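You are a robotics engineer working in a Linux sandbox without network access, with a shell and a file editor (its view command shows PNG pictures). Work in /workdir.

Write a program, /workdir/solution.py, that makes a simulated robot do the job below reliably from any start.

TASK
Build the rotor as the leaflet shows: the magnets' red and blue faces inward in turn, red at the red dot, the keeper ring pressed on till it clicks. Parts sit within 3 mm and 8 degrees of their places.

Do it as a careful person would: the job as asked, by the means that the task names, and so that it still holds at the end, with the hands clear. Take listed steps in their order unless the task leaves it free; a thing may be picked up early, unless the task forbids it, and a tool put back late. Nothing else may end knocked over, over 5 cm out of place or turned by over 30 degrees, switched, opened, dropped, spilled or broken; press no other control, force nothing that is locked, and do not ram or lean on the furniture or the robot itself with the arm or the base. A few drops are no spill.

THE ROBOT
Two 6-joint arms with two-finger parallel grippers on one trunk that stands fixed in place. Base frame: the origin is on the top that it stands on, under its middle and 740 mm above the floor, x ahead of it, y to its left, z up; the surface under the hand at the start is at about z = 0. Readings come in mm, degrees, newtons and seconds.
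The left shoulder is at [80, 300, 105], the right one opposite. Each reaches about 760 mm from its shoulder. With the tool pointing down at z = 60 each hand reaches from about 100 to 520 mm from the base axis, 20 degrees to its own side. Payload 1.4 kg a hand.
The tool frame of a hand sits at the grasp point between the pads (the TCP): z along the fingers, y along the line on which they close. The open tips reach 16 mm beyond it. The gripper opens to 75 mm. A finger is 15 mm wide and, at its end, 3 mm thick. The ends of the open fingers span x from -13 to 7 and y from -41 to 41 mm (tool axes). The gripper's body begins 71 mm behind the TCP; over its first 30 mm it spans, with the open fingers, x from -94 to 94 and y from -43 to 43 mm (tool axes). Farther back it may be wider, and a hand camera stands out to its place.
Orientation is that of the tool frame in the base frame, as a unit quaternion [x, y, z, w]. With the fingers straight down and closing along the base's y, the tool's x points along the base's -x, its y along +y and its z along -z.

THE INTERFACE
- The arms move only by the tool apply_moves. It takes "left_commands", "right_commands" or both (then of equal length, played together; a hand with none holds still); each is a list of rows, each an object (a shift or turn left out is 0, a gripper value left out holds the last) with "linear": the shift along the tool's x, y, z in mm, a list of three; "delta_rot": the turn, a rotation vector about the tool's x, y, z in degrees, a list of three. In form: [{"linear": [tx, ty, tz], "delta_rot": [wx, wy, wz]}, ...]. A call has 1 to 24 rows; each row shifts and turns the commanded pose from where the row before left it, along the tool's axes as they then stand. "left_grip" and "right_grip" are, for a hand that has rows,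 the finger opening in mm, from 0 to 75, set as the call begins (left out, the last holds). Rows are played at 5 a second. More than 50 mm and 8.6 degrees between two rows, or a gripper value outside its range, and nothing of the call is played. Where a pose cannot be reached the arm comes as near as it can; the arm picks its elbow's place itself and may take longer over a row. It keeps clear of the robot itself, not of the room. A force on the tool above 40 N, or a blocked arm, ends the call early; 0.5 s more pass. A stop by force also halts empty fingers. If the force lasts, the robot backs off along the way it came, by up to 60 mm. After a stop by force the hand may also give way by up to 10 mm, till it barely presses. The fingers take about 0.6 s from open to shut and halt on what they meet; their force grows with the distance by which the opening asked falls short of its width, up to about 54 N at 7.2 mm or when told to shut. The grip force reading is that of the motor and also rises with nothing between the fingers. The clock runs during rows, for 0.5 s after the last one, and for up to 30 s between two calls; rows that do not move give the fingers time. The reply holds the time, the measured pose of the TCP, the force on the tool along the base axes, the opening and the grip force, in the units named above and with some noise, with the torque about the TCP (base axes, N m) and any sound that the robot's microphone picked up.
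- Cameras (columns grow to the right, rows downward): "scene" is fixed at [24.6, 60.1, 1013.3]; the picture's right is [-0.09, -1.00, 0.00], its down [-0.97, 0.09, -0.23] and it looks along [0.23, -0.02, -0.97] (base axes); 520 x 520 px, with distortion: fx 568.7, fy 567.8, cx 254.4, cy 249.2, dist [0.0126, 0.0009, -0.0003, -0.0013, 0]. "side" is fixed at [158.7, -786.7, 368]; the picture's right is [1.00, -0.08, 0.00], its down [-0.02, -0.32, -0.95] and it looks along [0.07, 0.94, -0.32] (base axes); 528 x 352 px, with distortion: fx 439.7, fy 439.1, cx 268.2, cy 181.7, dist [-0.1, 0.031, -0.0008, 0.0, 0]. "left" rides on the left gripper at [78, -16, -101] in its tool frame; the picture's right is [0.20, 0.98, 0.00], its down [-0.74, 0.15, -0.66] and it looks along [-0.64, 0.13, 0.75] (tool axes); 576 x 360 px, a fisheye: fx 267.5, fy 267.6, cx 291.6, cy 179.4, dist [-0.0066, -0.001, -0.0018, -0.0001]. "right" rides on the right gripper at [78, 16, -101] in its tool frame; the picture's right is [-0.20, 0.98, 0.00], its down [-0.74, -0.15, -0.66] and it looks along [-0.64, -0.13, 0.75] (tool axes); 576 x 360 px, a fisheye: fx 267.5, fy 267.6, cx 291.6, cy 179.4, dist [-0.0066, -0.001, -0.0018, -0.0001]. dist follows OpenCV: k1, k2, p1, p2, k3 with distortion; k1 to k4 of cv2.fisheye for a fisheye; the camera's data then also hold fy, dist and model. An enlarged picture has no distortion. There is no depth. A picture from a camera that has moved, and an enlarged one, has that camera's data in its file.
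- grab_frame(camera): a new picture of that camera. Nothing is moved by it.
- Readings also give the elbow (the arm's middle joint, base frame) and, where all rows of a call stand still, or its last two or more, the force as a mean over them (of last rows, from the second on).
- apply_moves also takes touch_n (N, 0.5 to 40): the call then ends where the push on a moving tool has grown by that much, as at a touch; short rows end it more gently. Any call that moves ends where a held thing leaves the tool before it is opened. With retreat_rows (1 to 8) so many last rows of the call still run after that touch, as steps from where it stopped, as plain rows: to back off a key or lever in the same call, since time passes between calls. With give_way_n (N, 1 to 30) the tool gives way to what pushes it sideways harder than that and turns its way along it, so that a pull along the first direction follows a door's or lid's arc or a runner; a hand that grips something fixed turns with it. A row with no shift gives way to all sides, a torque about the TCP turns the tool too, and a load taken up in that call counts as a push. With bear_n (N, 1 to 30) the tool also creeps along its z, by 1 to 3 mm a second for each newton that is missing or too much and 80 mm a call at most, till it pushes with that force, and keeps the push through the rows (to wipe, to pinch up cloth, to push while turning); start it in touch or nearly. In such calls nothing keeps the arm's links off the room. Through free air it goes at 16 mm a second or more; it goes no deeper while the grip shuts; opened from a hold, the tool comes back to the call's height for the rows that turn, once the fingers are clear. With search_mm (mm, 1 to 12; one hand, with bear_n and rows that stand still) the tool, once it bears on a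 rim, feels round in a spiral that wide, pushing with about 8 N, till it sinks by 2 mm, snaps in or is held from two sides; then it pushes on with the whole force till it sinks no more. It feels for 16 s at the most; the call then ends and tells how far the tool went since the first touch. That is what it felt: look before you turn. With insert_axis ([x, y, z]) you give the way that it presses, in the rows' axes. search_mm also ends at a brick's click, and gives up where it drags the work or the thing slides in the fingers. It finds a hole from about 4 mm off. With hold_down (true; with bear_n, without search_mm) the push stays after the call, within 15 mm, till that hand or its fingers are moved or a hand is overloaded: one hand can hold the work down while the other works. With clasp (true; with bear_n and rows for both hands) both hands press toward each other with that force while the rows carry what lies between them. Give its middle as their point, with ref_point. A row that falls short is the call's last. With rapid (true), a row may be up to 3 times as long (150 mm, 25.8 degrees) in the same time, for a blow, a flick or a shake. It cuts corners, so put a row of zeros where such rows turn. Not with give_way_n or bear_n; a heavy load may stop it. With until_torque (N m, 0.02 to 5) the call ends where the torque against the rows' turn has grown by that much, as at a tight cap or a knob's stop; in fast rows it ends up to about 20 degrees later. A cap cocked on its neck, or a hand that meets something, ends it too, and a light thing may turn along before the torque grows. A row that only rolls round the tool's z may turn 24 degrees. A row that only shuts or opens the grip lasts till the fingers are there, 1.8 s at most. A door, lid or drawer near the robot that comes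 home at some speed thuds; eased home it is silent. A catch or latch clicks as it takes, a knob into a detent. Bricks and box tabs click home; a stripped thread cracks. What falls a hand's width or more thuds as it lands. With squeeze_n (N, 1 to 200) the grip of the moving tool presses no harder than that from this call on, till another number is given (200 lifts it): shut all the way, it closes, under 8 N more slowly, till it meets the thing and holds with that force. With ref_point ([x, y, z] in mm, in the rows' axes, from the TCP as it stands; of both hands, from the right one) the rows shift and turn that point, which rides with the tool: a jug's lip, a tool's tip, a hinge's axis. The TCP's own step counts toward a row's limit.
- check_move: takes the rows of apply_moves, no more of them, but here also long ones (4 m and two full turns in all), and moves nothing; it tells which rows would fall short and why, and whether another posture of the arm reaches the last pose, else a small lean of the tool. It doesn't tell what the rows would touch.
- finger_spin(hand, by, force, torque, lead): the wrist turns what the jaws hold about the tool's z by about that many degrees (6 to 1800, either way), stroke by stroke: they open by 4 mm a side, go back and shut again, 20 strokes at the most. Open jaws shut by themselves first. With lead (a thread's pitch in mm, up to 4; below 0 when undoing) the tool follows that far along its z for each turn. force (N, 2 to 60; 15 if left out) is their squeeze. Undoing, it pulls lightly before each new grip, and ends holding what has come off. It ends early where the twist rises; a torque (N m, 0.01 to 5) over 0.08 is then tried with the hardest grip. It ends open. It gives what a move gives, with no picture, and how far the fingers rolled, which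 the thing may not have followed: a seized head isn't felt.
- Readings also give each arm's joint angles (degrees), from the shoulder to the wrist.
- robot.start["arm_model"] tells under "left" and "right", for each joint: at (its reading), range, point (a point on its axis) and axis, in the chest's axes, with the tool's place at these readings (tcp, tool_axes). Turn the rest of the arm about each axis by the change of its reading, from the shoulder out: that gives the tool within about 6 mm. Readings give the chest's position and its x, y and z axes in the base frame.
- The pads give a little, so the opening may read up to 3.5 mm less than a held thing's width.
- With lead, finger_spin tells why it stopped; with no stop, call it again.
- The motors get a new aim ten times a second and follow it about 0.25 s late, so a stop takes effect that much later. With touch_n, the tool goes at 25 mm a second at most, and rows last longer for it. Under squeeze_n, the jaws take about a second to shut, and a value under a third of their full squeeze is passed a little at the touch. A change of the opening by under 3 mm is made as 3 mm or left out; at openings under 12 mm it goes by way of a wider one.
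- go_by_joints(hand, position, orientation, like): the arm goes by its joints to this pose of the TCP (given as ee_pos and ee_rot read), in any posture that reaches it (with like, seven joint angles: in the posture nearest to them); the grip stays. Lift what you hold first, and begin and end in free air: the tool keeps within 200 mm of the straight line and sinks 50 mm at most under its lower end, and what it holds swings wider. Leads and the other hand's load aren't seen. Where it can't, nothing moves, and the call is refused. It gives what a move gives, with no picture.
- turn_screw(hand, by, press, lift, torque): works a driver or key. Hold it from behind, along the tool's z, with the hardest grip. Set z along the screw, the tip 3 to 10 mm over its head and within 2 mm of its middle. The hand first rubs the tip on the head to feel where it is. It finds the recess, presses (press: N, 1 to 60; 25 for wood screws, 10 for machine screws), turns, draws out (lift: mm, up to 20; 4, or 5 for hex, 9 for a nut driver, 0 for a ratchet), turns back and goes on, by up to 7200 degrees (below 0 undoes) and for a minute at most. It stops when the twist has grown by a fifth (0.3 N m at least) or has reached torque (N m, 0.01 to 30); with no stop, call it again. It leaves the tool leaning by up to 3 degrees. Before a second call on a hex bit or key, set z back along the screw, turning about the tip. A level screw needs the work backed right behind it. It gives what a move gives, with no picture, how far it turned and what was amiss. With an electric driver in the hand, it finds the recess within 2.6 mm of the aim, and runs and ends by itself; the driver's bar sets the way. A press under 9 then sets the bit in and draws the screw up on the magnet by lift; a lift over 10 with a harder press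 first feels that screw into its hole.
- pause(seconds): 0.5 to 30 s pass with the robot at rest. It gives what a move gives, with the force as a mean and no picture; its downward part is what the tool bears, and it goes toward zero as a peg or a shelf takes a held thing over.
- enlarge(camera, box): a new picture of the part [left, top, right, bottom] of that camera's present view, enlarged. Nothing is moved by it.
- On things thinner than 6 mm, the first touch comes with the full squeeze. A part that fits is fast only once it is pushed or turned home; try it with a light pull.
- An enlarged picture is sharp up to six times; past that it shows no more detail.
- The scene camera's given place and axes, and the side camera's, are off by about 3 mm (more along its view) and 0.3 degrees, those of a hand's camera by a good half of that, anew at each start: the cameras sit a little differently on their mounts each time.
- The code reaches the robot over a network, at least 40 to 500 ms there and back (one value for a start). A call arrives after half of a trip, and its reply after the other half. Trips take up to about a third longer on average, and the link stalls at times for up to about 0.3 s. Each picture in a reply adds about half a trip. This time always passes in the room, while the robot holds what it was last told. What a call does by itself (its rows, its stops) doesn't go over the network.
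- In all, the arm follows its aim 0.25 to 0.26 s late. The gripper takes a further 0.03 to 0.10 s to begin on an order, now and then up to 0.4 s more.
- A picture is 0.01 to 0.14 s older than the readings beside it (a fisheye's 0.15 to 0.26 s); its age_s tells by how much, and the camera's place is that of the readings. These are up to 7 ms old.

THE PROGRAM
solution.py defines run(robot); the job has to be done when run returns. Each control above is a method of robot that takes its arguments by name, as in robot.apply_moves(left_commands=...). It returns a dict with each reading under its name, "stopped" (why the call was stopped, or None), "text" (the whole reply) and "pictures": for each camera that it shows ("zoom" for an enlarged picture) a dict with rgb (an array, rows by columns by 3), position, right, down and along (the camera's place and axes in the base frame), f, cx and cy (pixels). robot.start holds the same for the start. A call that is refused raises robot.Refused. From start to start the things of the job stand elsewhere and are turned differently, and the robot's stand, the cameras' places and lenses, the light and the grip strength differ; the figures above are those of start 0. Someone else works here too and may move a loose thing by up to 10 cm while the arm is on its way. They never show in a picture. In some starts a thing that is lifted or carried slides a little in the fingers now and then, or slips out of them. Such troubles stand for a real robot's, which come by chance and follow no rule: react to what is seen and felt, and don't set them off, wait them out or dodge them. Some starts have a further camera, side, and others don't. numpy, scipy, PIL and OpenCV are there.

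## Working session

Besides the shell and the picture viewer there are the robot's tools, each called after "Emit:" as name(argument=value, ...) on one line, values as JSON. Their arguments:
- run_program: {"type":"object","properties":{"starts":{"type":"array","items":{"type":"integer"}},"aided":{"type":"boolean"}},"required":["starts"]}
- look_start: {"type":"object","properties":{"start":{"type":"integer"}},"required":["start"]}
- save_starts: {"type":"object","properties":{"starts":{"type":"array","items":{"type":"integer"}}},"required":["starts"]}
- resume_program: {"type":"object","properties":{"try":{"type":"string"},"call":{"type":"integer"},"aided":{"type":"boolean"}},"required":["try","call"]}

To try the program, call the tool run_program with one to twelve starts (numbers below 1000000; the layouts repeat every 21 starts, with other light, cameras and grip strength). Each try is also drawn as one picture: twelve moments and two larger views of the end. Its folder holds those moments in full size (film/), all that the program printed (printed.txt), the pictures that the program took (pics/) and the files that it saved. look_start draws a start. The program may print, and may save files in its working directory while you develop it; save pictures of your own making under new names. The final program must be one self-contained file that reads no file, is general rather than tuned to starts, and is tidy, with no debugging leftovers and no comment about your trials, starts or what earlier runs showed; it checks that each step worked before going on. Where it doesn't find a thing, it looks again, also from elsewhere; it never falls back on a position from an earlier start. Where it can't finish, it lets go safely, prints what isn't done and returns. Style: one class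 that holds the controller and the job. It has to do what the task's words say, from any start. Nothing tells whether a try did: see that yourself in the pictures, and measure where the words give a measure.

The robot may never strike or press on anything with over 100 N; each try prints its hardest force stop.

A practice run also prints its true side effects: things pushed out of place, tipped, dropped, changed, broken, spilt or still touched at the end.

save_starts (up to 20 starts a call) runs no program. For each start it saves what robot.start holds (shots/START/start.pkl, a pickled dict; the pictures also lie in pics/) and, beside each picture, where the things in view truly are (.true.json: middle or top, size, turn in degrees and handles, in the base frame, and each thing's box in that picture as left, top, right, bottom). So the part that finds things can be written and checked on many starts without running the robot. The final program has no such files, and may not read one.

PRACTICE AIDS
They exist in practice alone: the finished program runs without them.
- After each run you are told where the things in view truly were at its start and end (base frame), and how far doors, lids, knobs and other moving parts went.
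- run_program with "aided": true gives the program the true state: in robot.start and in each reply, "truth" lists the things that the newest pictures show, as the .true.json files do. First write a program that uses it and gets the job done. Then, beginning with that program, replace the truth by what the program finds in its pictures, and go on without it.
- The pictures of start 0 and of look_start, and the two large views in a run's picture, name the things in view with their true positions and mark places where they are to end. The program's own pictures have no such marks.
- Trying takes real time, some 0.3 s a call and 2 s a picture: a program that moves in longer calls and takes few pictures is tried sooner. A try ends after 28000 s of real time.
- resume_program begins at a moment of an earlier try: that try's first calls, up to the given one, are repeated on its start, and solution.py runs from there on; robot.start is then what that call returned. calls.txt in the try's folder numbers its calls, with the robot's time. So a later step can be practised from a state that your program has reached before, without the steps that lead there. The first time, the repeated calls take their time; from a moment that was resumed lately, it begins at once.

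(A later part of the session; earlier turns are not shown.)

```bash
cd /workdir && ls dev && wc -l dev/p*.py && cat dev/p1_head.py
```

```text
an1.py
base.py
build.py
cam.py
ed.py
lg.sh
m.png
m2.png
mont.py
off.py
old_p4.py
p1_head.py
p2_vision.py
p3_motion.py
p4_job.py
p5_dbg.py
plot.py
sum.py
t1.py
t2.py
t_col.py
t_conv.py
t_drop.py
t_fing.py
t_fing2.py
t_held.py
t_lean.py
t_plan.py
t_rack.py
t_reach.py
t_scene.py
t_search.py
t_settle.py
vis.py
x1.py
x2.py
x3.py
x4.py
x5.py
x6.py
  133 dev/p1_head.py
  315 dev/p2_vision.py
  261 dev/p3_motion.py
  646 dev/p4_job.py
   87 dev/p5_dbg.py
   14 dev/plot.py
 1456 total
"""Builds the ten-pole rotor: steel ring on the jig, ten magnets in turn, keeper pressed on.

The arms' readings are off by millimetres and degrees, so every grasp and every
insertion is steered by the hand's camera: the edges of the known parts are fitted
in its picture, which gives the hand's true pose beside them.
Lengths are in mm and angles in degrees.
"""
from itertools import product
from operator import itemgetter
from types import SimpleNamespace

import cv2
import numpy as np
from scipy.ndimage import gaussian_filter1d
from scipy.optimize import linear_sum_assignment
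from scipy.spatial.transform import Rotation
import pickle, time  #DBG

HANDS = ('left', 'right')
SIDE = {'left': 1, 'right': -1}
JOINTS = [0, 1, 3, 4, 5, 6]
FRICTION = np.array([0.3, 0.9, 0.45, 0.55, 0.55, 0.45])  # how far each joint trails its aim, at first guess
UP = np.array([0.0, 0.0, 1.0])
TIP = np.array([0.0, 0.0, 16.0])  # middle of the fingertips in the tool frame

# The parts. Radii of the ten-sided hub are measured to its flats.
PLATE_HALF, PLATE_TOP = 80.0, 10.0
HUB_TOP, HUB_TOP_R, HUB_SHOULDER, HUB_R = 26.0, 41.0, 22.5, 44.2
DOT_AT, DOT_R = 31.3, 6.5
RING_IN, RING_OUT, RING_FLANGE, RING_HEIGHT, FLANGE_HEIGHT = 51.5, 56.5, 63.0, 30.0, 3.0
RING_TOP = PLATE_TOP + RING_HEIGHT
KEEPER_IN, KEEPER_OUT, KEEPER_HEIGHT = 45.0, 61.0, 12.0
RACK_HALF, RACK_THICK, SLOTS, SLOT_Z = (20.0, 112.0), 3.5, (-80, -40, 0, 40, 80), 20.0
MAGNET_HALF = np.array([2.5, 12.0, 15.0])  # its x points out of the red face
CORNERS = np.array(list(product((-1, 1), repeat=3)))
POCKET_R, POLES = 47.4, 10
ORDER = (0, 2, 4, 6, 8, 1, 3, 5, 7, 9)  # the pockets as the leaflet fills them; 0 is at the red dot

CLEAR = 72.0  # fingertip height at which a held part passes over everything
MAGNET_GRIP = 6.5  # how far the fingertips reach down on it
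RING = SimpleNamespace(name='ring', radius=54.0, height=RING_HEIGHT, wall=5.0, grip=16.0, seat=PLATE_TOP, hover=22.0)
KEEPER = SimpleNamespace(name='keeper', radius=53.0, height=KEEPER_HEIGHT, wall=16.0, grip=9.0, seat=35.0, hover=10.0)
PRESS_R = 48.5  # where the fingertips press on the keeper
LEANS = (0, 7, -7, 14, -14, 21, -21)
SLANT = 38.0  # the lean at which a flat magnet is taken; a quarter turn from there stands it up

# Colour changes met on crossing an edge outward, and the colour classes of pixels.
TO_DARK = np.full(3, -1 / 3)
TO_GREEN = np.array([-1.0, 1.0, 0.0])
OFF_BLUE = np.array([0.0, 1.0, -1.0])
OFF_YELLOW = np.array([-0.6, 0.0, 0.6])
OFF_STEEL = np.array([-0.5, 0.0, -0.5])
BLUE_TO_RED = np.array([0.7, 0.0, -0.7])
GREEN, WHITE, RED, BLUE, WOOD, YELLOW, GROUND = np.eye(7)  # GROUND: whatever cannot be the steel ring


class Missed(Exception):
    """A step failed and may be tried again."""


def rot(vector):
    return cv2.Rodrigues(np.radians(np.asarray(vector, float)))[0]


def rotvec(matrix):
    return Rotation.from_matrix(matrix).as_rotvec(degrees=True)


def turn(yaw):
    return rot(UP * yaw)


def down(yaw):
    """Tool axes with the fingers down, closing along the heading yaw + 90."""
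    return turn(yaw) @ np.diag([-1.0, 1.0, -1.0])


def heading(vector):
    return np.degrees(np.arctan2(vector[1], vector[0]))


def wrap(angle):
    return (angle + 180) % 360 - 180


def frame(p, R):
    T = np.eye(4)
    T[:3, :3], T[:3, 3] = R, p
    return T


def level(T, z=None):
    """The frame T with its z upright; at that height if one is given."""
    return frame(T[:3, 3] if z is None else [*T[:2, 3], z], turn(heading(T[:, 0])))


def tilt(T):
    return np.degrees(np.arccos(min(1, abs(T[2, 2]))))


def at_tip(p, yaw, lean=0.0):
    """The tool with its fingertips at p, leaning about the line on which they close."""
    R = down(yaw) @ rot([0, lean, 0])
    return frame(np.asarray(p) - R @ TIP, R)


def shifted(T, shift):
    return frame(T[:3, 3] + shift, T[:3, :3])


def tip_height(T):
    """How high the lowest corner of the fingertips is with the tool at T."""
    return carry(T, TIP)[2] - 5.5 * abs(T[2, 0])


def at_height(T, z):
    """The tool frame T moved up or down till its fingertips are at z."""
    return shifted(T, UP * (z - tip_height(T)))


def grid(T, reach, step):
    """Shifts along the axes of the frame T, up to reach each way."""
    axes = [np.linspace(-r, r, 2 * round(r / step) + 1) for r in reach]
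    return np.array(list(product(*axes))) @ T[:3, :3].T


def carry(T, points):
    return np.asarray(points) @ T[:3, :3].T + T[:3, 3]


inv, norm, first = np.linalg.inv, np.linalg.norm, itemgetter(0)
```

```bash
cd /workdir && cat dev/p4_job.py
```

```text
    # ------------------------------------------------------------------ finding the parts

    def views(self, name):
        """Views of the table, each with the score that will do in it: from above, then from the hands."""
        self.park(*self.arms.values())
        view = self.look_down()
        yield view, 0.72
        if name == RING.name:
            # Fallen onto the grey jig, the ring still shows as what has changed since the start.
            change = abs(cv2.GaussianBlur(view.rgb - self.lenses['scene']['rgb'], (0, 0), 0.8)).max(2)
            view.classes[:, :, -1] = np.maximum(view.classes[:, :, -1], np.clip((12 - change) / 4, -1, 1))
            yield view, 0.38
        for arm in self.arms.values():
            for y, yaw in ((400, 30), (260, 0), (140, -30)):
                self.travel(arm, at_tip([290, arm.side * y, 150], arm.side * yaw, -15))
                yield self.look(arm), 0.75

    def find(self, name, around, reach, yaws=(0,), step=2.0):
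        """The frame of a part on the table."""
        best = (-0.2, None)
        for view, enough in self.views(name):
            score, place = self.match(view, self.template(name), around, reach, yaws, step)
            self.log('find', name, score, place[:3, 3])  #DBG
            best = max(best, (score - enough, place), key=first)
            if score > enough:
                break
        if best[1] is None:
            raise Missed(f'the {name} is not seen')
        return best[1]

    def find_jig(self):
        place = self.find('jig', (350, 0), 300, range(0, 360, 10), 3.0)
        self.park(*self.arms.values())
        view = self.look_down(carry(place, self.circle(100, 0, 8)))
        seen, quality = self.fit(view, self.jig_edges, place, [5, 5, 0.05, 0.01, 0.01, 5], 6)
        self.jig = level(seen, 0) if quality > 0.4 else place
        self.log('jig', quality, self.jig[:3, 3], heading(self.jig[:, 0]))  #DBG

    def find_rack(self, side):
        place = self.find('rack', self.jig[:2, 3] + [0, side * 260], 200, range(-90, 90, 3))
        rack = SimpleNamespace(name=f'rack {side}', place=place, magnets={})
        view = self.count_magnets(rack)
        seen, quality = self.fit(view, lambda eye: self.rack_edges(rack, eye), place, [4, 4, 0.05, 0.01, 0.01, 3], 5)
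        if quality > 0.4:
            rack.place = level(seen, 0)
        self.log('rack', quality, rack.place[:3, 3], heading(rack.place[:, 0]), rack.magnets)  #DBG
        self.racks.append(rack)

    def count_magnets(self, rack):
        """Notes which slots of the rack hold a magnet, and which way round."""
        self.park(*self.arms.values())
        view = self.look_down(carry(rack.place, [[0, -RACK_HALF[1], 0], [0, RACK_HALF[1], 0]]))
        sides = {slot: self.red_side(view, rack.place @ self.slot_frame(slot, 1)) for slot in SLOTS}
        rack.magnets = {slot: red for slot, red in sides.items() if red}
        return view

    def red_side(self, view, place):
        """To which side of place's x a standing magnet shows its red face; 0 if there is none."""
        x = np.arange(-12, 12.1, 0.4)
        points = np.stack(np.meshgrid(x, np.linspace(-7, 7, 8), [MAGNET_HALF[2]], indexing='ij'), -1)[:, :, 0]
        classes = self.sample(view.classes[:, :, 2:4].copy(), self.pixels(view, carry(place, points)))
        red, blue = (classes.mean(1).T + 1) * 0.2
        self.log('red_side', red.sum(), blue.sum(), red @ x / (red.sum() + 1e-6), blue @ x / (blue.sum() + 1e-6))  #DBG
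        if min(red.sum(), blue.sum()) < 0.3 or red.sum() + blue.sum() < 2.5:
            return 0
        return int(np.sign(red @ x / red.sum() - blue @ x / blue.sum()))

    def sight(self, arm, view, where, place, model):
        """Corrects the arm's pose by a fixed part in its picture, searching wider as needed. False if it isn't seen."""
        def searches():
            if where in arm.offsets:
                yield 5, None, [4, 4, 4, 1, 1, 1]
            if arm.offsets:
                yield 11, None, [8, 8, 7, 1.5, 1.5, 2]
            yaws = heading(place[:, 0]) + np.arange(-8, 9, 4)
            yield 8, self.match(view, self.template(where.split()[0]), place[:2, 3], 36, yaws)[1], [20, 20, 20, 6, 6, 6]

        best = (0.55, None)
        for reach, start, sigma in searches():
            best = max(best, self.fit(view, model, place, sigma, reach, start, self.pose(arm)[:3, 3])[::-1], key=first)
            if best[0] > 0.9:
                break
        if best[1] is not None:
            self.register(arm, where, place, best[1])
            view.pose = place @ inv(best[1]) @ view.pose
        return best[1] is not None

    def see_jig(self, arm, view=None):
        return self.sight(arm, view or self.look(arm), 'jig', self.jig, self.jig_edges)

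    def see_rack(self, arm, rack, view=None):
        return self.sight(arm, view or self.look(arm), rack.name, rack.place, lambda eye: self.rack_edges(rack, eye))

    def gaze(self, arm, spot, aside=0.0):
        """Takes the open fingers to spot, the camera toward the shoulder, leaning no more than the reach asks."""
        poses = [at_tip(spot, heading(spot - arm.points[0]) + aside, -lean) for lean in range(0, 45, 5)]
        self.travel(arm, min(poses, key=lambda pose: self.strain(arm, pose, 10) + tilt(pose)), 'jig', 75)

    def meet_jig(self, arm):
        """The arm's first look at the jig, which tells how far its readings are off."""
        way = (self.jig[:3, 3] - arm.points[0]) * [1, 1, 0]
        for short, z in ((45, 100), (70, 120), (20, 90)):
            self.gaze(arm, self.jig[:3, 3] - way / norm(way) * short + UP * z)
            if self.see_jig(arm):
                return
        raise Missed(f'the {arm.name} hand does not see the jig')

    # ------------------------------------------------------------------ holding

    def take(self, arm, where, place, grip, thickness):
        """Goes down on the part at place and lifts it. Gives its frame in the tool."""
        self.move(arm, place @ grip, 4)
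        self.set_grip(arm, 0, 6)
        if not max(2.0, thickness - 4) < arm.width < thickness + 4:
            raise Missed('the fingers did not close on the part')
        held, arm.load = inv(self.pose(arm)) @ place, (where, self.pose(arm))
        self.rise(arm, CLEAR, 7)
        return held

    def see_held(self, arm, view, model, held, sigma, enough, play=0):
        """The held part's frame in the tool, measured anew: it may have slid or swung between the pads.
        A fit of the quality enough is taken at once; with play, the part is first sought that far along the pads."""
        tool, pads, best = self.pose(arm), TIP - [0, 0, 4], (0.45, held)
        for slide, swing in ((0, 0), (4, 0), (-3, 0), (2, 10), (2, -10), (8, 0), (3, 22), (3, -22), (4, 36), (4, -36)):
            R = rot([0, swing, 0])
            guess = frame(pads - R @ pads + [0, 0, slide], R) @ held
            edges = model(carry(inv(tool @ guess), view.pose[:3, 3]), guess)
            start = self.search(view, edges, tool @ guess, grid(tool, [play, play / 5, 0], 0.3))[1]
            seen, quality = self.fit(view, lambda eye: model(eye, guess), start, sigma, 1.5 if play else 5,
                                     None, carry(tool, TIP))
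            best = max(best, (quality - 0.18 * (slide != 0), inv(tool) @ seen), key=first)
            if best[0] > enough:
                break
        self.log('held', best[0], 'moved', (inv(held) @ best[1])[:3, 3], rotvec((inv(held) @ best[1])[:3, :3]))  #DBG
        return best[1]

    def line_up(self, arm, held, goal, see):
        """Brings the held part to goal till the pictures agree. see measures the part and the place below it."""
        held, sighted = see(held)
        for _ in range(5):
            self.settle(arm, goal @ inv(held), 0.9, 3)
            held, sighted = see(held)
            miss = (self.pose(arm) @ held)[:3, 3] - goal[:3, 3]
            self.log('line_up', miss, sighted)  #DBG
            if sighted and norm(miss * [1, 1, 0.3]) < 1.2:
                break
        if not sighted:
            raise Missed('the place for the held part is not seen')
        return held

    def let_go(self):
        """Sets what a hand holds back where it was taken, and lifts the hands clear."""
        for arm in self.arms.values():
            if arm.load:
                where, pose = arm.load
                try:
                    self.travel(arm, at_height(pose, CLEAR), where)
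                    for _ in range(4):
                        self.settle(arm, shifted(pose, UP * 22))
                        self.move(arm, pose, 3)
                        if self.pose(arm)[2, 3] < pose[2, 3] + 4:
                            break
                except Missed:
                    pass
            if not arm.parked:
                self.release(arm, arm.width + 12)

    def release(self, arm, width):
        """Opens the fingers where they are and lifts them clear."""
        arm.load = None
        if abs(arm.bias).max() > 0.8:
            arm.bias[:] = 0
            self.move(arm, self.pose(arm))
        self.set_grip(arm, min(width, 75))
        self.rise(arm, CLEAR)

    # ------------------------------------------------------------------ the steel ring and the keeper

    def strain(self, arm, pose, margin=6.0):
        """A cost for the joints coming nearer to their ends than margin with the tool above pose."""
        return 20 * max(0, margin - self.margin(arm, at_height(pose, max(CLEAR, tip_height(pose)))))

    def crowding(self, spot):
        """A cost for fingers at that spot being near a rack or the jig."""
        gaps = [norm(np.maximum(abs(carry(inv(place), spot)[:2]) - half, 0))
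                for place, half in [(self.jig, PLATE_HALF)] + [(rack.place, RACK_HALF) for rack in self.racks]]
        return 2 * max(0, 45 - min(gaps))

    def plan_round(self, part, place):
        """The arm, its grip on the part's wall, and the part's frames at place and on the jig that suit that grip."""
        def turned(T, bearing):
            return T @ frame(np.zeros(3), turn(bearing - heading(T[:, 0])))

        options, seat = [], shifted(self.jig, UP * part.seat)
        for arm, yaw, lean in product(self.arms.values(), (90, -90), LEANS[:5]):
            # A finger widens toward its back, so the middle of its hold lies behind its tip.
            ahead = down(yaw)[:, 0] * 0.43 * part.grip
            grip = at_tip(ahead + [part.radius, 0, part.height - part.grip], yaw, lean)
            takes, puts = [], []
            for aside in range(-120, 121, 30):
                take = turned(place, heading(arm.points[0] - place[:3, 3]) + aside)
                takes.append((self.strain(arm, take @ grip) + self.crowding(carry(take @ grip, TIP)) + abs(aside) / 15, take))
            # On the jig the ring's inner finger has to come down at a pocket, between the ribs.
            for bearing in heading(seat[:, 0]) + 36 * np.arange(POLES) - heading(carry(grip, TIP)) * (part is RING):
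                aside = abs(wrap(bearing - heading(arm.points[0] - seat[:3, 3])))
                if aside < 100:
                    puts.append((self.strain(arm, turned(seat, bearing) @ grip) + aside / 15, turned(seat, bearing)))
            take, put = min(takes, key=first), min(puts, key=first)
            cost = take[0] + put[0] + lean ** 2 / 10 + norm((arm.points[0] - place[:3, 3])[:2]) / 100
            options.append((cost, arm, grip, take[1], put[1]))
        self.log('plan', part.name, *[x for o in [min(options, key=first)] for x in (o[0], o[1].name, heading(o[3][:, 0]), heading(o[4][:, 0]))])  #DBG
        return min(options, key=first)[1:]

    def round_edges(self, part, eye):
        return self.steel_edges(eye) if part is RING else self.keeper_edges(eye)

    def see_round(self, arm, part, place):
        """The frame of the part that lies near place. Where it lies flat, it corrects the arm's height and tilt."""
        view, near_jig = self.look(arm), norm((place - self.jig)[:2, 3]) < 150
        if near_jig:
            self.see_jig(arm, view)
        score, start = self.match(view, self.template(part.name), place[:2, 3], 40, [heading(place[:, 0])])
        model = self.ring_edges if part is RING else self.keeper_edges
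        seen, quality = self.fit(view, model, start, [5, 5, 4, 0.7, 0.7, 0.01], 4)
        self.log('see', part.name, score, quality, seen[:3, 3] - place[:3, 3], tilt(seen))  #DBG
        if score > 0.5 and quality > 0.65 and tilt(seen) < 3 and not near_jig:
            self.register(arm, part.name, level(seen, 0), seen)
            return level(seen, 0)
        seen, quality = self.see_propped(view, part, place)
        if quality < 0.5:
            raise Missed(f'the {part.name} is no longer where it was')
        return seen

    def see_propped(self, view, part, place):
        """The frame of a part near place that may rest on something, as after a fall, and the quality of that fit."""
        slopes = [slope * way for slope in (8, 16, 24, 32) for way in self.circle(1, 0, slope // 2 + 2)]
        guesses = [frame([*place[:2, 3], height], rot(slope) @ level(place)[:3, :3])
                   for slope, height in product([np.zeros(3)] + slopes, range(0, 41, 10))
                   if height > part.radius * np.radians(norm(slope)) - 6]
        return self.seek(view, lambda eye: self.round_edges(part, eye), guesses, grid(np.eye(4), [27, 27, 0], 3),
                         [6, 6, 8, 8, 8, 0.01], [place])

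    def cover_round(self, view, part, place):
        inner = part.radius - part.wall / 2 - 1
        outer = part.radius + part.wall / 2 + 1
        foot = RING_FLANGE + 1 if part is RING else outer
        section = [[inner, 0, 0], [inner, 0, part.height + 1], [outer, 0, part.height + 1], [foot, 0, 3], [foot, 0, 0]]
        for k in range(24):
            self.cover(view, carry(place, np.vstack([section @ turn(15 * j) for j in (k, k + 1)])))

    def seated(self, part, place):
        off = place[:3, 3] - self.jig[:3, 3]
        self.log('on jig', part.name, off, tilt(place))  #DBG
        return norm(off[:2]) < 2.5 and off[2] < part.seat + 3 and tilt(place) < 3

    def mount(self, part):
        """Finds the ring or the keeper, takes it by its wall and puts it on the jig."""
        place = self.find(part.name, (350, 0), 520)
        for _ in range(2):
            arm, grip, place, goal = self.plan_round(part, place)
            self.travel(arm, at_height(place @ grip, CLEAR + 8), grip=part.wall + 28)
            place = self.see_round(arm, part, place)
            self.dbg_truth('lying', place[:3, 3], 40)  #DBG
            if self.seated(part, place):
                return
            if tilt(place) < 4:
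                break
        above = shifted(grip, UP * (part.grip + 11))
        self.settle(arm, place @ above, 2)
        place = self.see_round(arm, part, place)
        self.settle(arm, place @ above, 1.5)
        held = self.take(arm, part.name, place, grip, part.wall + 0.5)
        self.settle(arm, at_height(level(place) @ inv(held), CLEAR), 4)
< truncated lines 275-383 >
...self.see_rack(arm, rack):
            raise Missed('the rack is not seen from the hand')
        self.settle(arm, at_height(place @ grip, 42), 1.0)
        del rack.magnets[slot]
        return self.take(arm, rack.name, place, grip, 2 * MAGNET_HALF[0])

    @staticmethod
    def between_pads(held):
        """The held magnet's frame once the pads have centred and squared it."""
        swing = np.cross(held[:3, 0], [0, np.sign(held[1, 0]), 0])
        return frame(held[:3, 3] * [1, 0, 1], rot(np.degrees(swing)) @ held[:3, :3])

    def held_magnet_edges(self, eye, held):
        """The edges of a held magnet that the fingers leave in sight."""
        edges = self.magnet_edges(eye, creases=True)
        points, camera = carry(held, edges[:, :3]), carry(held, eye)
        at_fingers = points + (camera - points) * (7 - points[:, :1]) / (camera[0] - points[:, :1])
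        return edges[(points[:, 0] > 7) | (at_fingers[:, 2] > TIP[2] + 1)]

    def see_pocket(self, arm, pocket):
        """Whether the pocket's magnet is seen at its seat."""
        def top_edges(eye):
            edges = self.magnet_edges(eye)
            return edges[edges[:, 2] > MAGNET_HALF[2] - 5]

        self.see_jig(arm)
        place = self.pocket_frame(pocket)
        view = self.look(arm, carry(place, self.circle(32, 20, 6)))
        score, start = self.search(view, top_edges(carry(inv(place), view.pose[:3, 3])), place, grid(place, [2.4, 1.5, 0], 0.3))
        seen, quality = self.fit(view, top_edges, start, [0.5, 0.5, 1, 1, 1, 1.5], 1.5)
        self.log('pocket', pocket, score, quality, (inv(place) @ seen)[:3, 3])  #DBG
        return quality > 0.7

    def insert_magnet(self, arm, held, pocket):
        """Lowers the held magnet a little inside the ring's rim, then outward into the pocket, and lets it drop home."""
        def see(held):
            outline = np.vstack([self.circle(20, z, 6) for z in (-18, 18)])
            close = self.look(arm, carry(self.pose(arm) @ held, outline), masked=False)
            held = self.see_held(arm, close, self.held_magnet_edges, held, [0.5, 1, 2, 4, 1, 1], 0.8, 5)
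            return held, see_jig(held)

        def see_jig(held):
            view = self.look(arm)
            self.cover(view, carry(self.pose(arm) @ held, CORNERS * (MAGNET_HALF + 1)))
            return self.see_jig(arm, view)

        def proud():
            return (self.pose(arm) @ held)[2, 3] - goal[2, 3]

        goal = self.pocket_frame(pocket)
        self.dbg_drop(arm, 'magnet', goal @ inv(held))  #DBG
        self.travel(arm, at_height(goal @ inv(held), CLEAR), 'jig')
        for aside in (0, 0, 2, -2, 0, 3, -3):
            entry, goal = self.pocket_frame(pocket, -1.8, aside), self.pocket_frame(pocket, 0, aside)
            held = self.line_up(arm, held, shifted(entry, UP * 35), see)
            self.move(arm, shifted(entry, UP * 25) @ inv(held), 4)
            self.log('mid', (inv(goal) @ self.pose(arm) @ held)[:3, 3])  #DBG
            if proud() < 28.5:
                self.move(arm, shifted(goal, UP * 19) @ inv(held), 4)
            for push, most in ((0, 23), (3, 15)):
                if proud() > most:
                    break
                self.move(arm, at_height(goal @ inv(held), RING_TOP - push), 3)
                see_jig(held)
                self.log('low', (inv(goal) @ self.pose(arm) @ held)[:3, 3], tip_height(self.pose(arm)))  #DBG
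                if proud() < 9.5 or tip_height(self.pose(arm)) < RING_TOP + 2.4 + 0.2 * push:
                    return self.release(arm, 14)
            self.log('BLOCKED')  #DBG
            self.move(arm, shifted(self.pose(arm), UP * (37 - proud())), 5)
        raise Missed('a magnet does not go into its pocket')

    def check_pocket(self, arm, pocket):
        """Looks at the pocket from two heights, and notes it as filled if its magnet is seen at its seat."""
        self.filled.add(pocket)
        for width, height in ((30, CLEAR), (50, CLEAR + 25)):
            self.rise(arm, height)
            self.set_grip(arm, width, 2)
            if self.see_pocket(arm, pocket):
                return True
            self.log('NOT SEATED')  #DBG
        self.filled.remove(pocket)
        return False

    def fit_magnet(self, pocket):
        """Fills the pocket with its magnet, from the rack or from wherever an earlier attempt has left it."""
        arm, grip, rack, slot = self.plan[pocket]
        if slot in rack.magnets:
            held = self.take_magnet(arm, grip, rack, slot)
        else:
            self.travel(arm, at_height(self.pocket_frame(pocket) @ grip, CLEAR), 'jig', 30)
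            if self.check_pocket(arm, pocket):
                return
            held = self.take_stray(arm, grip)
        self.insert_magnet(arm, self.between_pads(held), pocket)
        if not self.check_pocket(arm, pocket):
            raise Missed('a magnet is not seated in its pocket')

    # ------------------------------------------------------------------ a fallen magnet

    def ground(self, points, margin=0.0):
        """How high the work on the table stands under each of the points, or within margin of it."""
        radius = norm((points - self.jig[:3, 3])[:, :2], axis=1)
        heights = [np.select([radius < HUB_R - margin, radius < RING_OUT + margin], [HUB_TOP, RING_TOP])]
        boxes = [(self.jig, PLATE_HALF, PLATE_TOP), (self.keeper, KEEPER_OUT, KEEPER_HEIGHT)]
        for rack in self.racks:
            boxes += [(rack.place, RACK_HALF, RACK_THICK), (rack.place, (6, SLOTS[-1] + 15), SLOT_Z)]
            boxes += [(rack.place @ self.slot_frame(slot, 1), MAGNET_HALF[:2], SLOT_Z + MAGNET_HALF[2])
                      for slot in rack.magnets]
        for place, half, height in boxes:
            heights.append(height * np.all(abs(carry(inv(place), points)[:, :2]) - margin < half, axis=1))
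        return np.max(heights, axis=0)

    def awkward(self, arm, *poses):
        """A cost for the tool at these frames coming near the work with its fingers or camera, or straining the arm."""
        bulk = np.vstack(self.gripper_bodies(40) + [arm.mount[:3, 3] + 22 * CORNERS])
        points = np.vstack([carry(pose, bulk) for pose in poses])
        ground = self.ground(points, 15)
        if np.any((ground > 0) & (ground > points[:, 2] - 8)):
            return np.inf
        return sum(self.strain(arm, pose, 10) for pose in poses)

    def cover_known(self, view):
        """Masks out the red dot and the magnets in racks and pockets."""
        self.cover(view, carry(self.jig, self.circle(DOT_R + 2.5, HUB_TOP, 12) + [DOT_AT, 0, 0]))
        places = [rack.place @ self.slot_frame(slot, 1) for rack in self.racks for slot in rack.magnets]
        for place in places + [self.pocket_frame(pocket) for pocket in self.filled]:
            self.cover(view, carry(place, CORNERS * (MAGNET_HALF + 2.5)))

    def find_stray(self):
        """Roughly where the fallen magnet lies, and spots of bare table, as seen from above."""
        self.park(*self.arms.values())
        view = self.look_down()
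        self.cover_known(view)
        spots = grid(np.eye(4), [160, 420, 0], 2) + self.jig[:3, 3] * [0.9, 1, 0]
        uv = self.pixels(view, spots + UP * np.minimum(self.ground(spots) + 5, 30)[:, None])
        colour = self.sample(cv2.GaussianBlur((view.classes @ (RED + BLUE) > -1) * view.clear, (0, 0), 3), uv)
        self.log('stray', colour.max(), spots[colour.argmax()])  #DBG
        if colour.max() < 0.1:
            raise Missed('a fallen magnet is not seen')
        bare = self.sample(cv2.blur((view.classes @ GREEN > 0) * view.clear, (45, 45)), uv) > 0.9
        return spots[colour.argmax()], spots[bare & np.all(spots % 36 < 2, axis=1) & (norm(spots, axis=1) > 220)]

    def see_stray(self, arm, guesses):
        """The fallen magnet's frame and the quality of that fit. An axis that is nearly upright is taken to be so."""
        view = self.look(arm, guesses[0][:3, 3] + 26 * CORNERS)
        self.cover_known(view)
        seen, quality = self.seek(view, self.magnet_edges, guesses, grid(np.eye(4), [12, 12, 0], 2), [4, 4, 4, 9, 9, 9])
        axis = seen[:3, abs(seen[2, :3]).argmax()]
        if abs(axis[2]) > 0.97:
            seen[:3, :3] = rot(np.degrees(np.cross(axis, UP * np.sign(axis[2])))) @ seen[:3, :3]
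        return seen, quality

    def examine_stray(self, arm, spot):
        """The frame of the magnet that lies near spot in any attitude."""
        floor, best = min(self.ground(spot[None])[0], HUB_TOP), (None, 0.45)
        attitudes = [turn(yaw) @ rot([0, pitch, 0]) @ rot([swing, 0, 0])
                     for pitch, step in ((0, 24), (32, 36), (-32, 36), (62, 45), (-62, 45), (90, 360), (-90, 360))
                     for yaw, swing in product(range(0, 360, step), range(0, 180, 15))]
        guesses = [frame(spot + UP * (floor + abs(R[2]) @ MAGNET_HALF), R) for R in attitudes]
        for aside in (0, 60, -60):
            self.gaze(arm, spot + UP * CLEAR, aside)
            best = max(best, self.see_stray(arm, guesses), key=itemgetter(1))
            if best[1] > 0.75:
                break
        if best[0] is None:
            raise Missed('a fallen magnet is not made out')
        return best[0]

    @staticmethod
    def slant_grip(place):
        """The tool's frame that takes a flat magnet by its edges, at the end that is to become its top."""
        return at_height(at_tip(carry(place, UP * 8), heading(place[:, 2]), SLANT), place[2, 3] - MAGNET_HALF[0] - 2)

    def plan_stray(self, arm, place, grip, spots):
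        """The next step for the fallen magnet: the tool's frames that take it and set it down, and the width taken.
        Upright, it is taken by its faces for good; flat and in the open, it is stood up; else it is laid in the open."""
        spots = sorted(spots, key=lambda spot: norm(spot - place[:3, 3]))
        benches = [frame(spot, turn(yaw)) for spot, yaw in product(spots, range(0, 360, 45))
                   if 220 < norm((spot - arm.points[0])[:2]) < 380]
        for end in (place, place @ frame(np.zeros(3), rot([180, 0, 0]))):
            tool = end @ grip
            if end[2, 2] > 0.99 and self.ground(carry(tool, [TIP]), 5)[0] < tip_height(tool) and self.strain(arm, tool) < 30:
                return tool, None, 2 * MAGNET_HALF[0]
            tool = self.slant_grip(end)
            if abs(end[2, 0]) > 0.99 and self.awkward(arm, tool) < 60:
                stands = [shifted(bench, UP * (MAGNET_HALF[2] - 3)) for bench in benches]
                stand = min(stands, key=lambda T: self.awkward(arm, T @ inv(end) @ tool, T @ grip))
                return tool, stand @ inv(end) @ tool, 2 * MAGNET_HALF[1]
        corners, options = carry(place, CORNERS * MAGNET_HALF), []
        low, top = corners[:, 2].min(), corners[:, 2].max()
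        spot = 0.3 * place[:3, 3] + 0.7 * corners[corners[:, 2] > top - 6].mean(0)
        for axis, sense, lean in product(range(3), (1, -1), LEANS):
            across = place[:3, axis] * sense
            ground = self.ground(spot + np.outer((1, -1), across) * (MAGNET_HALF[axis] + 4), 2).max()
            tool = at_height(at_tip(spot, heading(across) - 90, lean), max(top - 9, low - 2, ground - 2))
            cost = 100 * across[2] ** 2 + 5 * max(0, ground + 5 - top) + abs(lean) / 3 + self.strain(arm, tool)
            options.append((cost + 3 * (axis != 1), tool, axis))
        _, tool, axis = min(options, key=first)
        # Held by its faces, it is set down askew, so that it falls flat.
        base = frame([*spot[:2], min(low, tip_height(tool) + 2)], turn(heading(place[:, 2])))
        askew = frame(np.zeros(3), rot(base[:3, :3].T @ tool[:3, 0] * 25 * (axis == 0)))
        flat = frame(UP * MAGNET_HALF[0], rot([0, 90, 0]))
        puts = [(bench @ askew @ inv(base) @ tool, self.slant_grip(bench @ flat)) for bench in benches]
        return tool, min(puts, key=lambda poses: self.awkward(arm, *poses))[0], 2 * MAGNET_HALF[axis]

    def take_stray(self, arm, grip):
        """Brings a fallen magnet upright, step by step, and takes it. Gives its frame in the tool."""
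        self.keeper = self.find(KEEPER.name, (350, 0), 520)
        for _ in range(5):
            spot, spots = self.find_stray()
            place = self.examine_stray(arm, spot)
            self.dbg_truth('stray', place[:3, 3], 18)  #DBG
            tool, put, width = self.plan_stray(arm, place, grip, spots)
            self.log('STRAY at', place[:3, 3], place[2, :3] * 100, 'w', width, 'tool', carry(tool, TIP), heading(-tool[:, 0]), tilt(tool), 'put', *(() if put is None else (carry(put, TIP), heading(-put[:, 0]), tilt(put))))  #DBG
            self.travel(arm, at_height(tool, CLEAR), 'jig', width + (14 if width > 10 else 20))
            above = UP * (abs(place[2, :3]) @ MAGNET_HALF + place[2, 3] + 12 - tip_height(tool))
            self.settle(arm, shifted(tool, above), 2)
            seen, quality = self.see_stray(arm, [place])
            shift = (seen - place)[:3, 3] * (quality > 0.5)
            self.settle(arm, shifted(tool, above + shift), 1.2)
            held = self.take(arm, 'jig', shifted(place, shift), inv(place) @ tool, width)
            if put is None:
                return held @ frame(np.zeros(3), rot([0 if place[2, 2] > 0 else 180, 0, 0]))
            self.travel(arm, at_height(put, CLEAR))
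            self.settle(arm, shifted(put, UP * 14), 2)
            self.move(arm, put, 3)
            self.release(arm, width + 16)
        raise Missed('a fallen magnet is not brought upright')

    # ------------------------------------------------------------------ the job

    def persist(self, step, *arguments):
        """Does a step; after a miss lets go and does it again."""
        for _ in range(6):
            try:
                return step(*arguments)
            except (Missed, self.robot.Refused) as miss:
                reason = str(miss)
                self.log('MISSED', reason)  #DBG
                self.dbg_save('missed')  #DBG
                self.let_go()
        raise Missed(reason)

    def run(self):
        try:
            for arm in self.arms.values():
                self.calibrate_camera(arm)
            self.persist(self.find_jig)
            for side in (1, -1):
                self.persist(self.find_rack, side)
            for hand in ('right', 'left'):
                self.persist(self.meet_jig, self.arms[hand])
            self.persist(self.mount, RING)
            self.ring_on = True
            self.persist(self.plan_magnets)
            self.dbg_save('magnets')  #DBG
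            for pocket in ORDER:
                self.persist(self.fit_magnet, pocket)
            self.dbg_save('keeper')  #DBG
            self.persist(self.fit_keeper)
            print('The rotor is built.')
        except Missed as reason:
            print(f'Not done, with {len(self.filled)} of {POLES} magnets seated and the keeper not fast: {reason}.')
        self.park(*self.arms.values())
```

```bash
cd /workdir && sed -n 268,388p dev/p4_job.py
```

```text
                break
        above = shifted(grip, UP * (part.grip + 11))
        self.settle(arm, place @ above, 2)
        place = self.see_round(arm, part, place)
        self.settle(arm, place @ above, 1.5)
        held = self.take(arm, part.name, place, grip, part.wall + 0.5)
        self.settle(arm, at_height(level(place) @ inv(held), CLEAR), 4)
        self.dbg_drop(arm, part, goal @ inv(held))  #DBG
        self.lower_round(arm, part, held, goal)
        self.dbg_truth('free', self.jig[:3, 3], 20)  #DBG
        view = self.look(arm)
        self.see_jig(arm, view)
        seen, quality = self.fit(view, lambda eye: self.round_edges(part, eye), goal, [3, 3, 4, 4, 4, 0.01], 5)
        if not (self.seated(part, seen) and quality > 0.5):
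            raise Missed(f'the {part.name} is not seated')

    def lower_round(self, arm, part, held, goal):
        """Carries the held ring or keeper to goal on the jig and lets go of it there."""
        def see(held):
            view = self.look(arm)
            held = self.see_held(arm, view, lambda eye, _: self.round_edges(part, eye), held,
                                 [2, 2, 2, 3, 3, 0.01], 0.62 if part is RING else 0.75)
            self.cover_round(view, part, self.pose(arm) @ held)
            return held, self.see_jig(arm, view)

        self.travel(arm, at_height(goal @ inv(held), CLEAR), 'jig')
        for _ in range(4):
            held = self.line_up(arm, held, shifted(goal, UP * part.hover), see)
            self.move(arm, shifted(goal, UP * -3) @ inv(held), 3)
            self.log(part.name, 'at', (inv(goal) @ self.pose(arm) @ held)[:3, 3])  #DBG
            if (self.pose(arm) @ held)[2, 3] - part.seat < 0.33 * part.hover:
                self.ring_on = True
                return self.release(arm, part.wall + 8)
            self.rise(arm, CLEAR - 10, 5)
        raise Missed(f'the {part.name} does not go down on the jig')

    def plan_press(self):
        """Tool frames that put the shut fingers on opposite sides of the keeper, leaning away from each other."""
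        options = []
        for bearing in range(50, 131, 10):
            cost, poses = abs(bearing - 90) / 5, {}
            for hand, arm in self.arms.items():
                out, ways = turn(bearing)[:, 0] * arm.side, []
                for yaw, lean in product((bearing - 90, bearing + 90), (12, 17, 22, 27)):
                    R = rot(np.cross(UP, out) * lean) @ down(yaw)
                    pose = frame(self.jig[:3, 3] + out * PRESS_R + UP * (KEEPER.seat + KEEPER.height) - R @ TIP, R)
                    ways.append((self.strain(arm, pose, 7) + lean, pose))
                extra, poses[hand] = min(ways, key=first)
                cost += extra
            options.append((cost, poses, bearing))
        self.log('plan press', *min(options, key=first)[::2])  #DBG
        return min(options, key=first)[1]

    def press_keeper(self):
        """Presses the keeper down evenly with both hands, ever harder, till it clicks."""
        poses = self.plan_press()
        for arm in sorted(self.arms.values(), key=lambda arm: arm.parked):
            pose = poses[arm.name]
            self.travel(arm, at_height(pose, CLEAR), 'jig', 0, alone=False)
            self.line_up(arm, inv(pose) @ self.jig, shifted(self.jig, UP * 7), lambda held: (held, self.see_jig(arm)))
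        self.play({hand: self.route(arm, poses[hand], 4)[-2:] for hand, arm in self.arms.items()})
        for force in (5, 8, 11, 14, 17):
            pressed = self.play({hand: [arm.aim] * 15 for hand, arm in self.arms.items()}, bear_n=force)
            lowest = min(tip_height(self.pose(arm)) for arm in self.arms.values())
            if self.clicked or not pressed or lowest < KEEPER.seat + 5:
                break
        for _ in range(5):
            if min(tip_height(self.pose(arm)) for arm in self.arms.values()) < 56:
                self.play({hand: [shifted(arm.aim, arm.aim[:3, 2] * -5 * k) for k in (1, 2, 3)]
                           for hand, arm in self.arms.items()})
        for arm in self.arms.values():
            self.rise(arm, CLEAR)
        self.dbg_truth('pressed', self.jig[:3, 3], 20)  #DBG

    def fit_keeper(self):
        self.clicked = False
        self.mount(KEEPER)
        if not self.clicked:
            self.press_keeper()
        if not self.clicked:
            raise Missed('the keeper has not clicked')

    # ------------------------------------------------------------------ the magnets

    def pocket_frame(self, pocket, outward=0.0, aside=0.0):
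        """Where the magnet of that pocket belongs: red face inward at the dot and at every second one."""
        return self.jig @ frame(turn(36 * pocket) @ [POCKET_R + outward, aside, PLATE_TOP + MAGNET_HALF[2]],
                                turn(36 * pocket + (0 if pocket % 2 else 180)))

    def plan_magnets(self):
        """Gives each empty pocket a magnet, an arm and a grip with which both ends of the way are in reach."""
        for rack in self.racks:
            if len(rack.magnets) < len(SLOTS):
                self.count_magnets(rack)
        pockets, sources = ORDER, [(rack, slot) for rack in self.racks for slot in rack.magnets]
        if len(sources) < len(pockets):
            raise Missed('a magnet is missing from the racks')
        grips = [(arm, lean, at_tip(UP * (MAGNET_HALF[2] - MAGNET_GRIP), yaw, lean))
                 for arm, yaw, lean in product(self.arms.values(), (90, -90), LEANS)]

        def strains(places):
            return np.array([[self.strain(arm, place @ grip) for arm, _, grip in grips]
                             for place in places])

        cost = (strains(map(self.pocket_frame, pockets))[:, None] + [lean ** 2 / 20 for _, lean, _ in grips]
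                + strains(rack.place @ self.slot_frame(slot, rack.magnets[slot]) for rack, slot in sources))
        self.plan = {pockets[i]: (*grips[cost[i, j].argmin()][::2], *sources[j])
                     for i, j in zip(*linear_sum_assignment(cost.min(2)))}
        self.log('plan', *['%d:%s%d(%.0f)' % (pockets[i], grips[cost[i, j].argmin()][0].name[0], grips[cost[i, j].argmin()][1], cost[i, j].min()) for i, j in zip(*linear_sum_assignment(cost.min(2)))])  #DBG

    def take_magnet(self, arm, grip, rack, slot):
        place = rack.place @ self.slot_frame(slot, rack.magnets[slot])
        self.travel(arm, at_height(place @ grip, CLEAR), rack.name, 24)
        self.see_rack(arm, rack)
        self.settle(arm, at_height(place @ grip, 45), 2)
        if not self.see_rack(arm, rack):
            raise Missed('the rack is not seen from the hand')
        self.settle(arm, at_height(place @ grip, 42), 1.0)
        del rack.magnets[slot]
        return self.take(arm, rack.name, place, grip, 2 * MAGNET_HALF[0])
```

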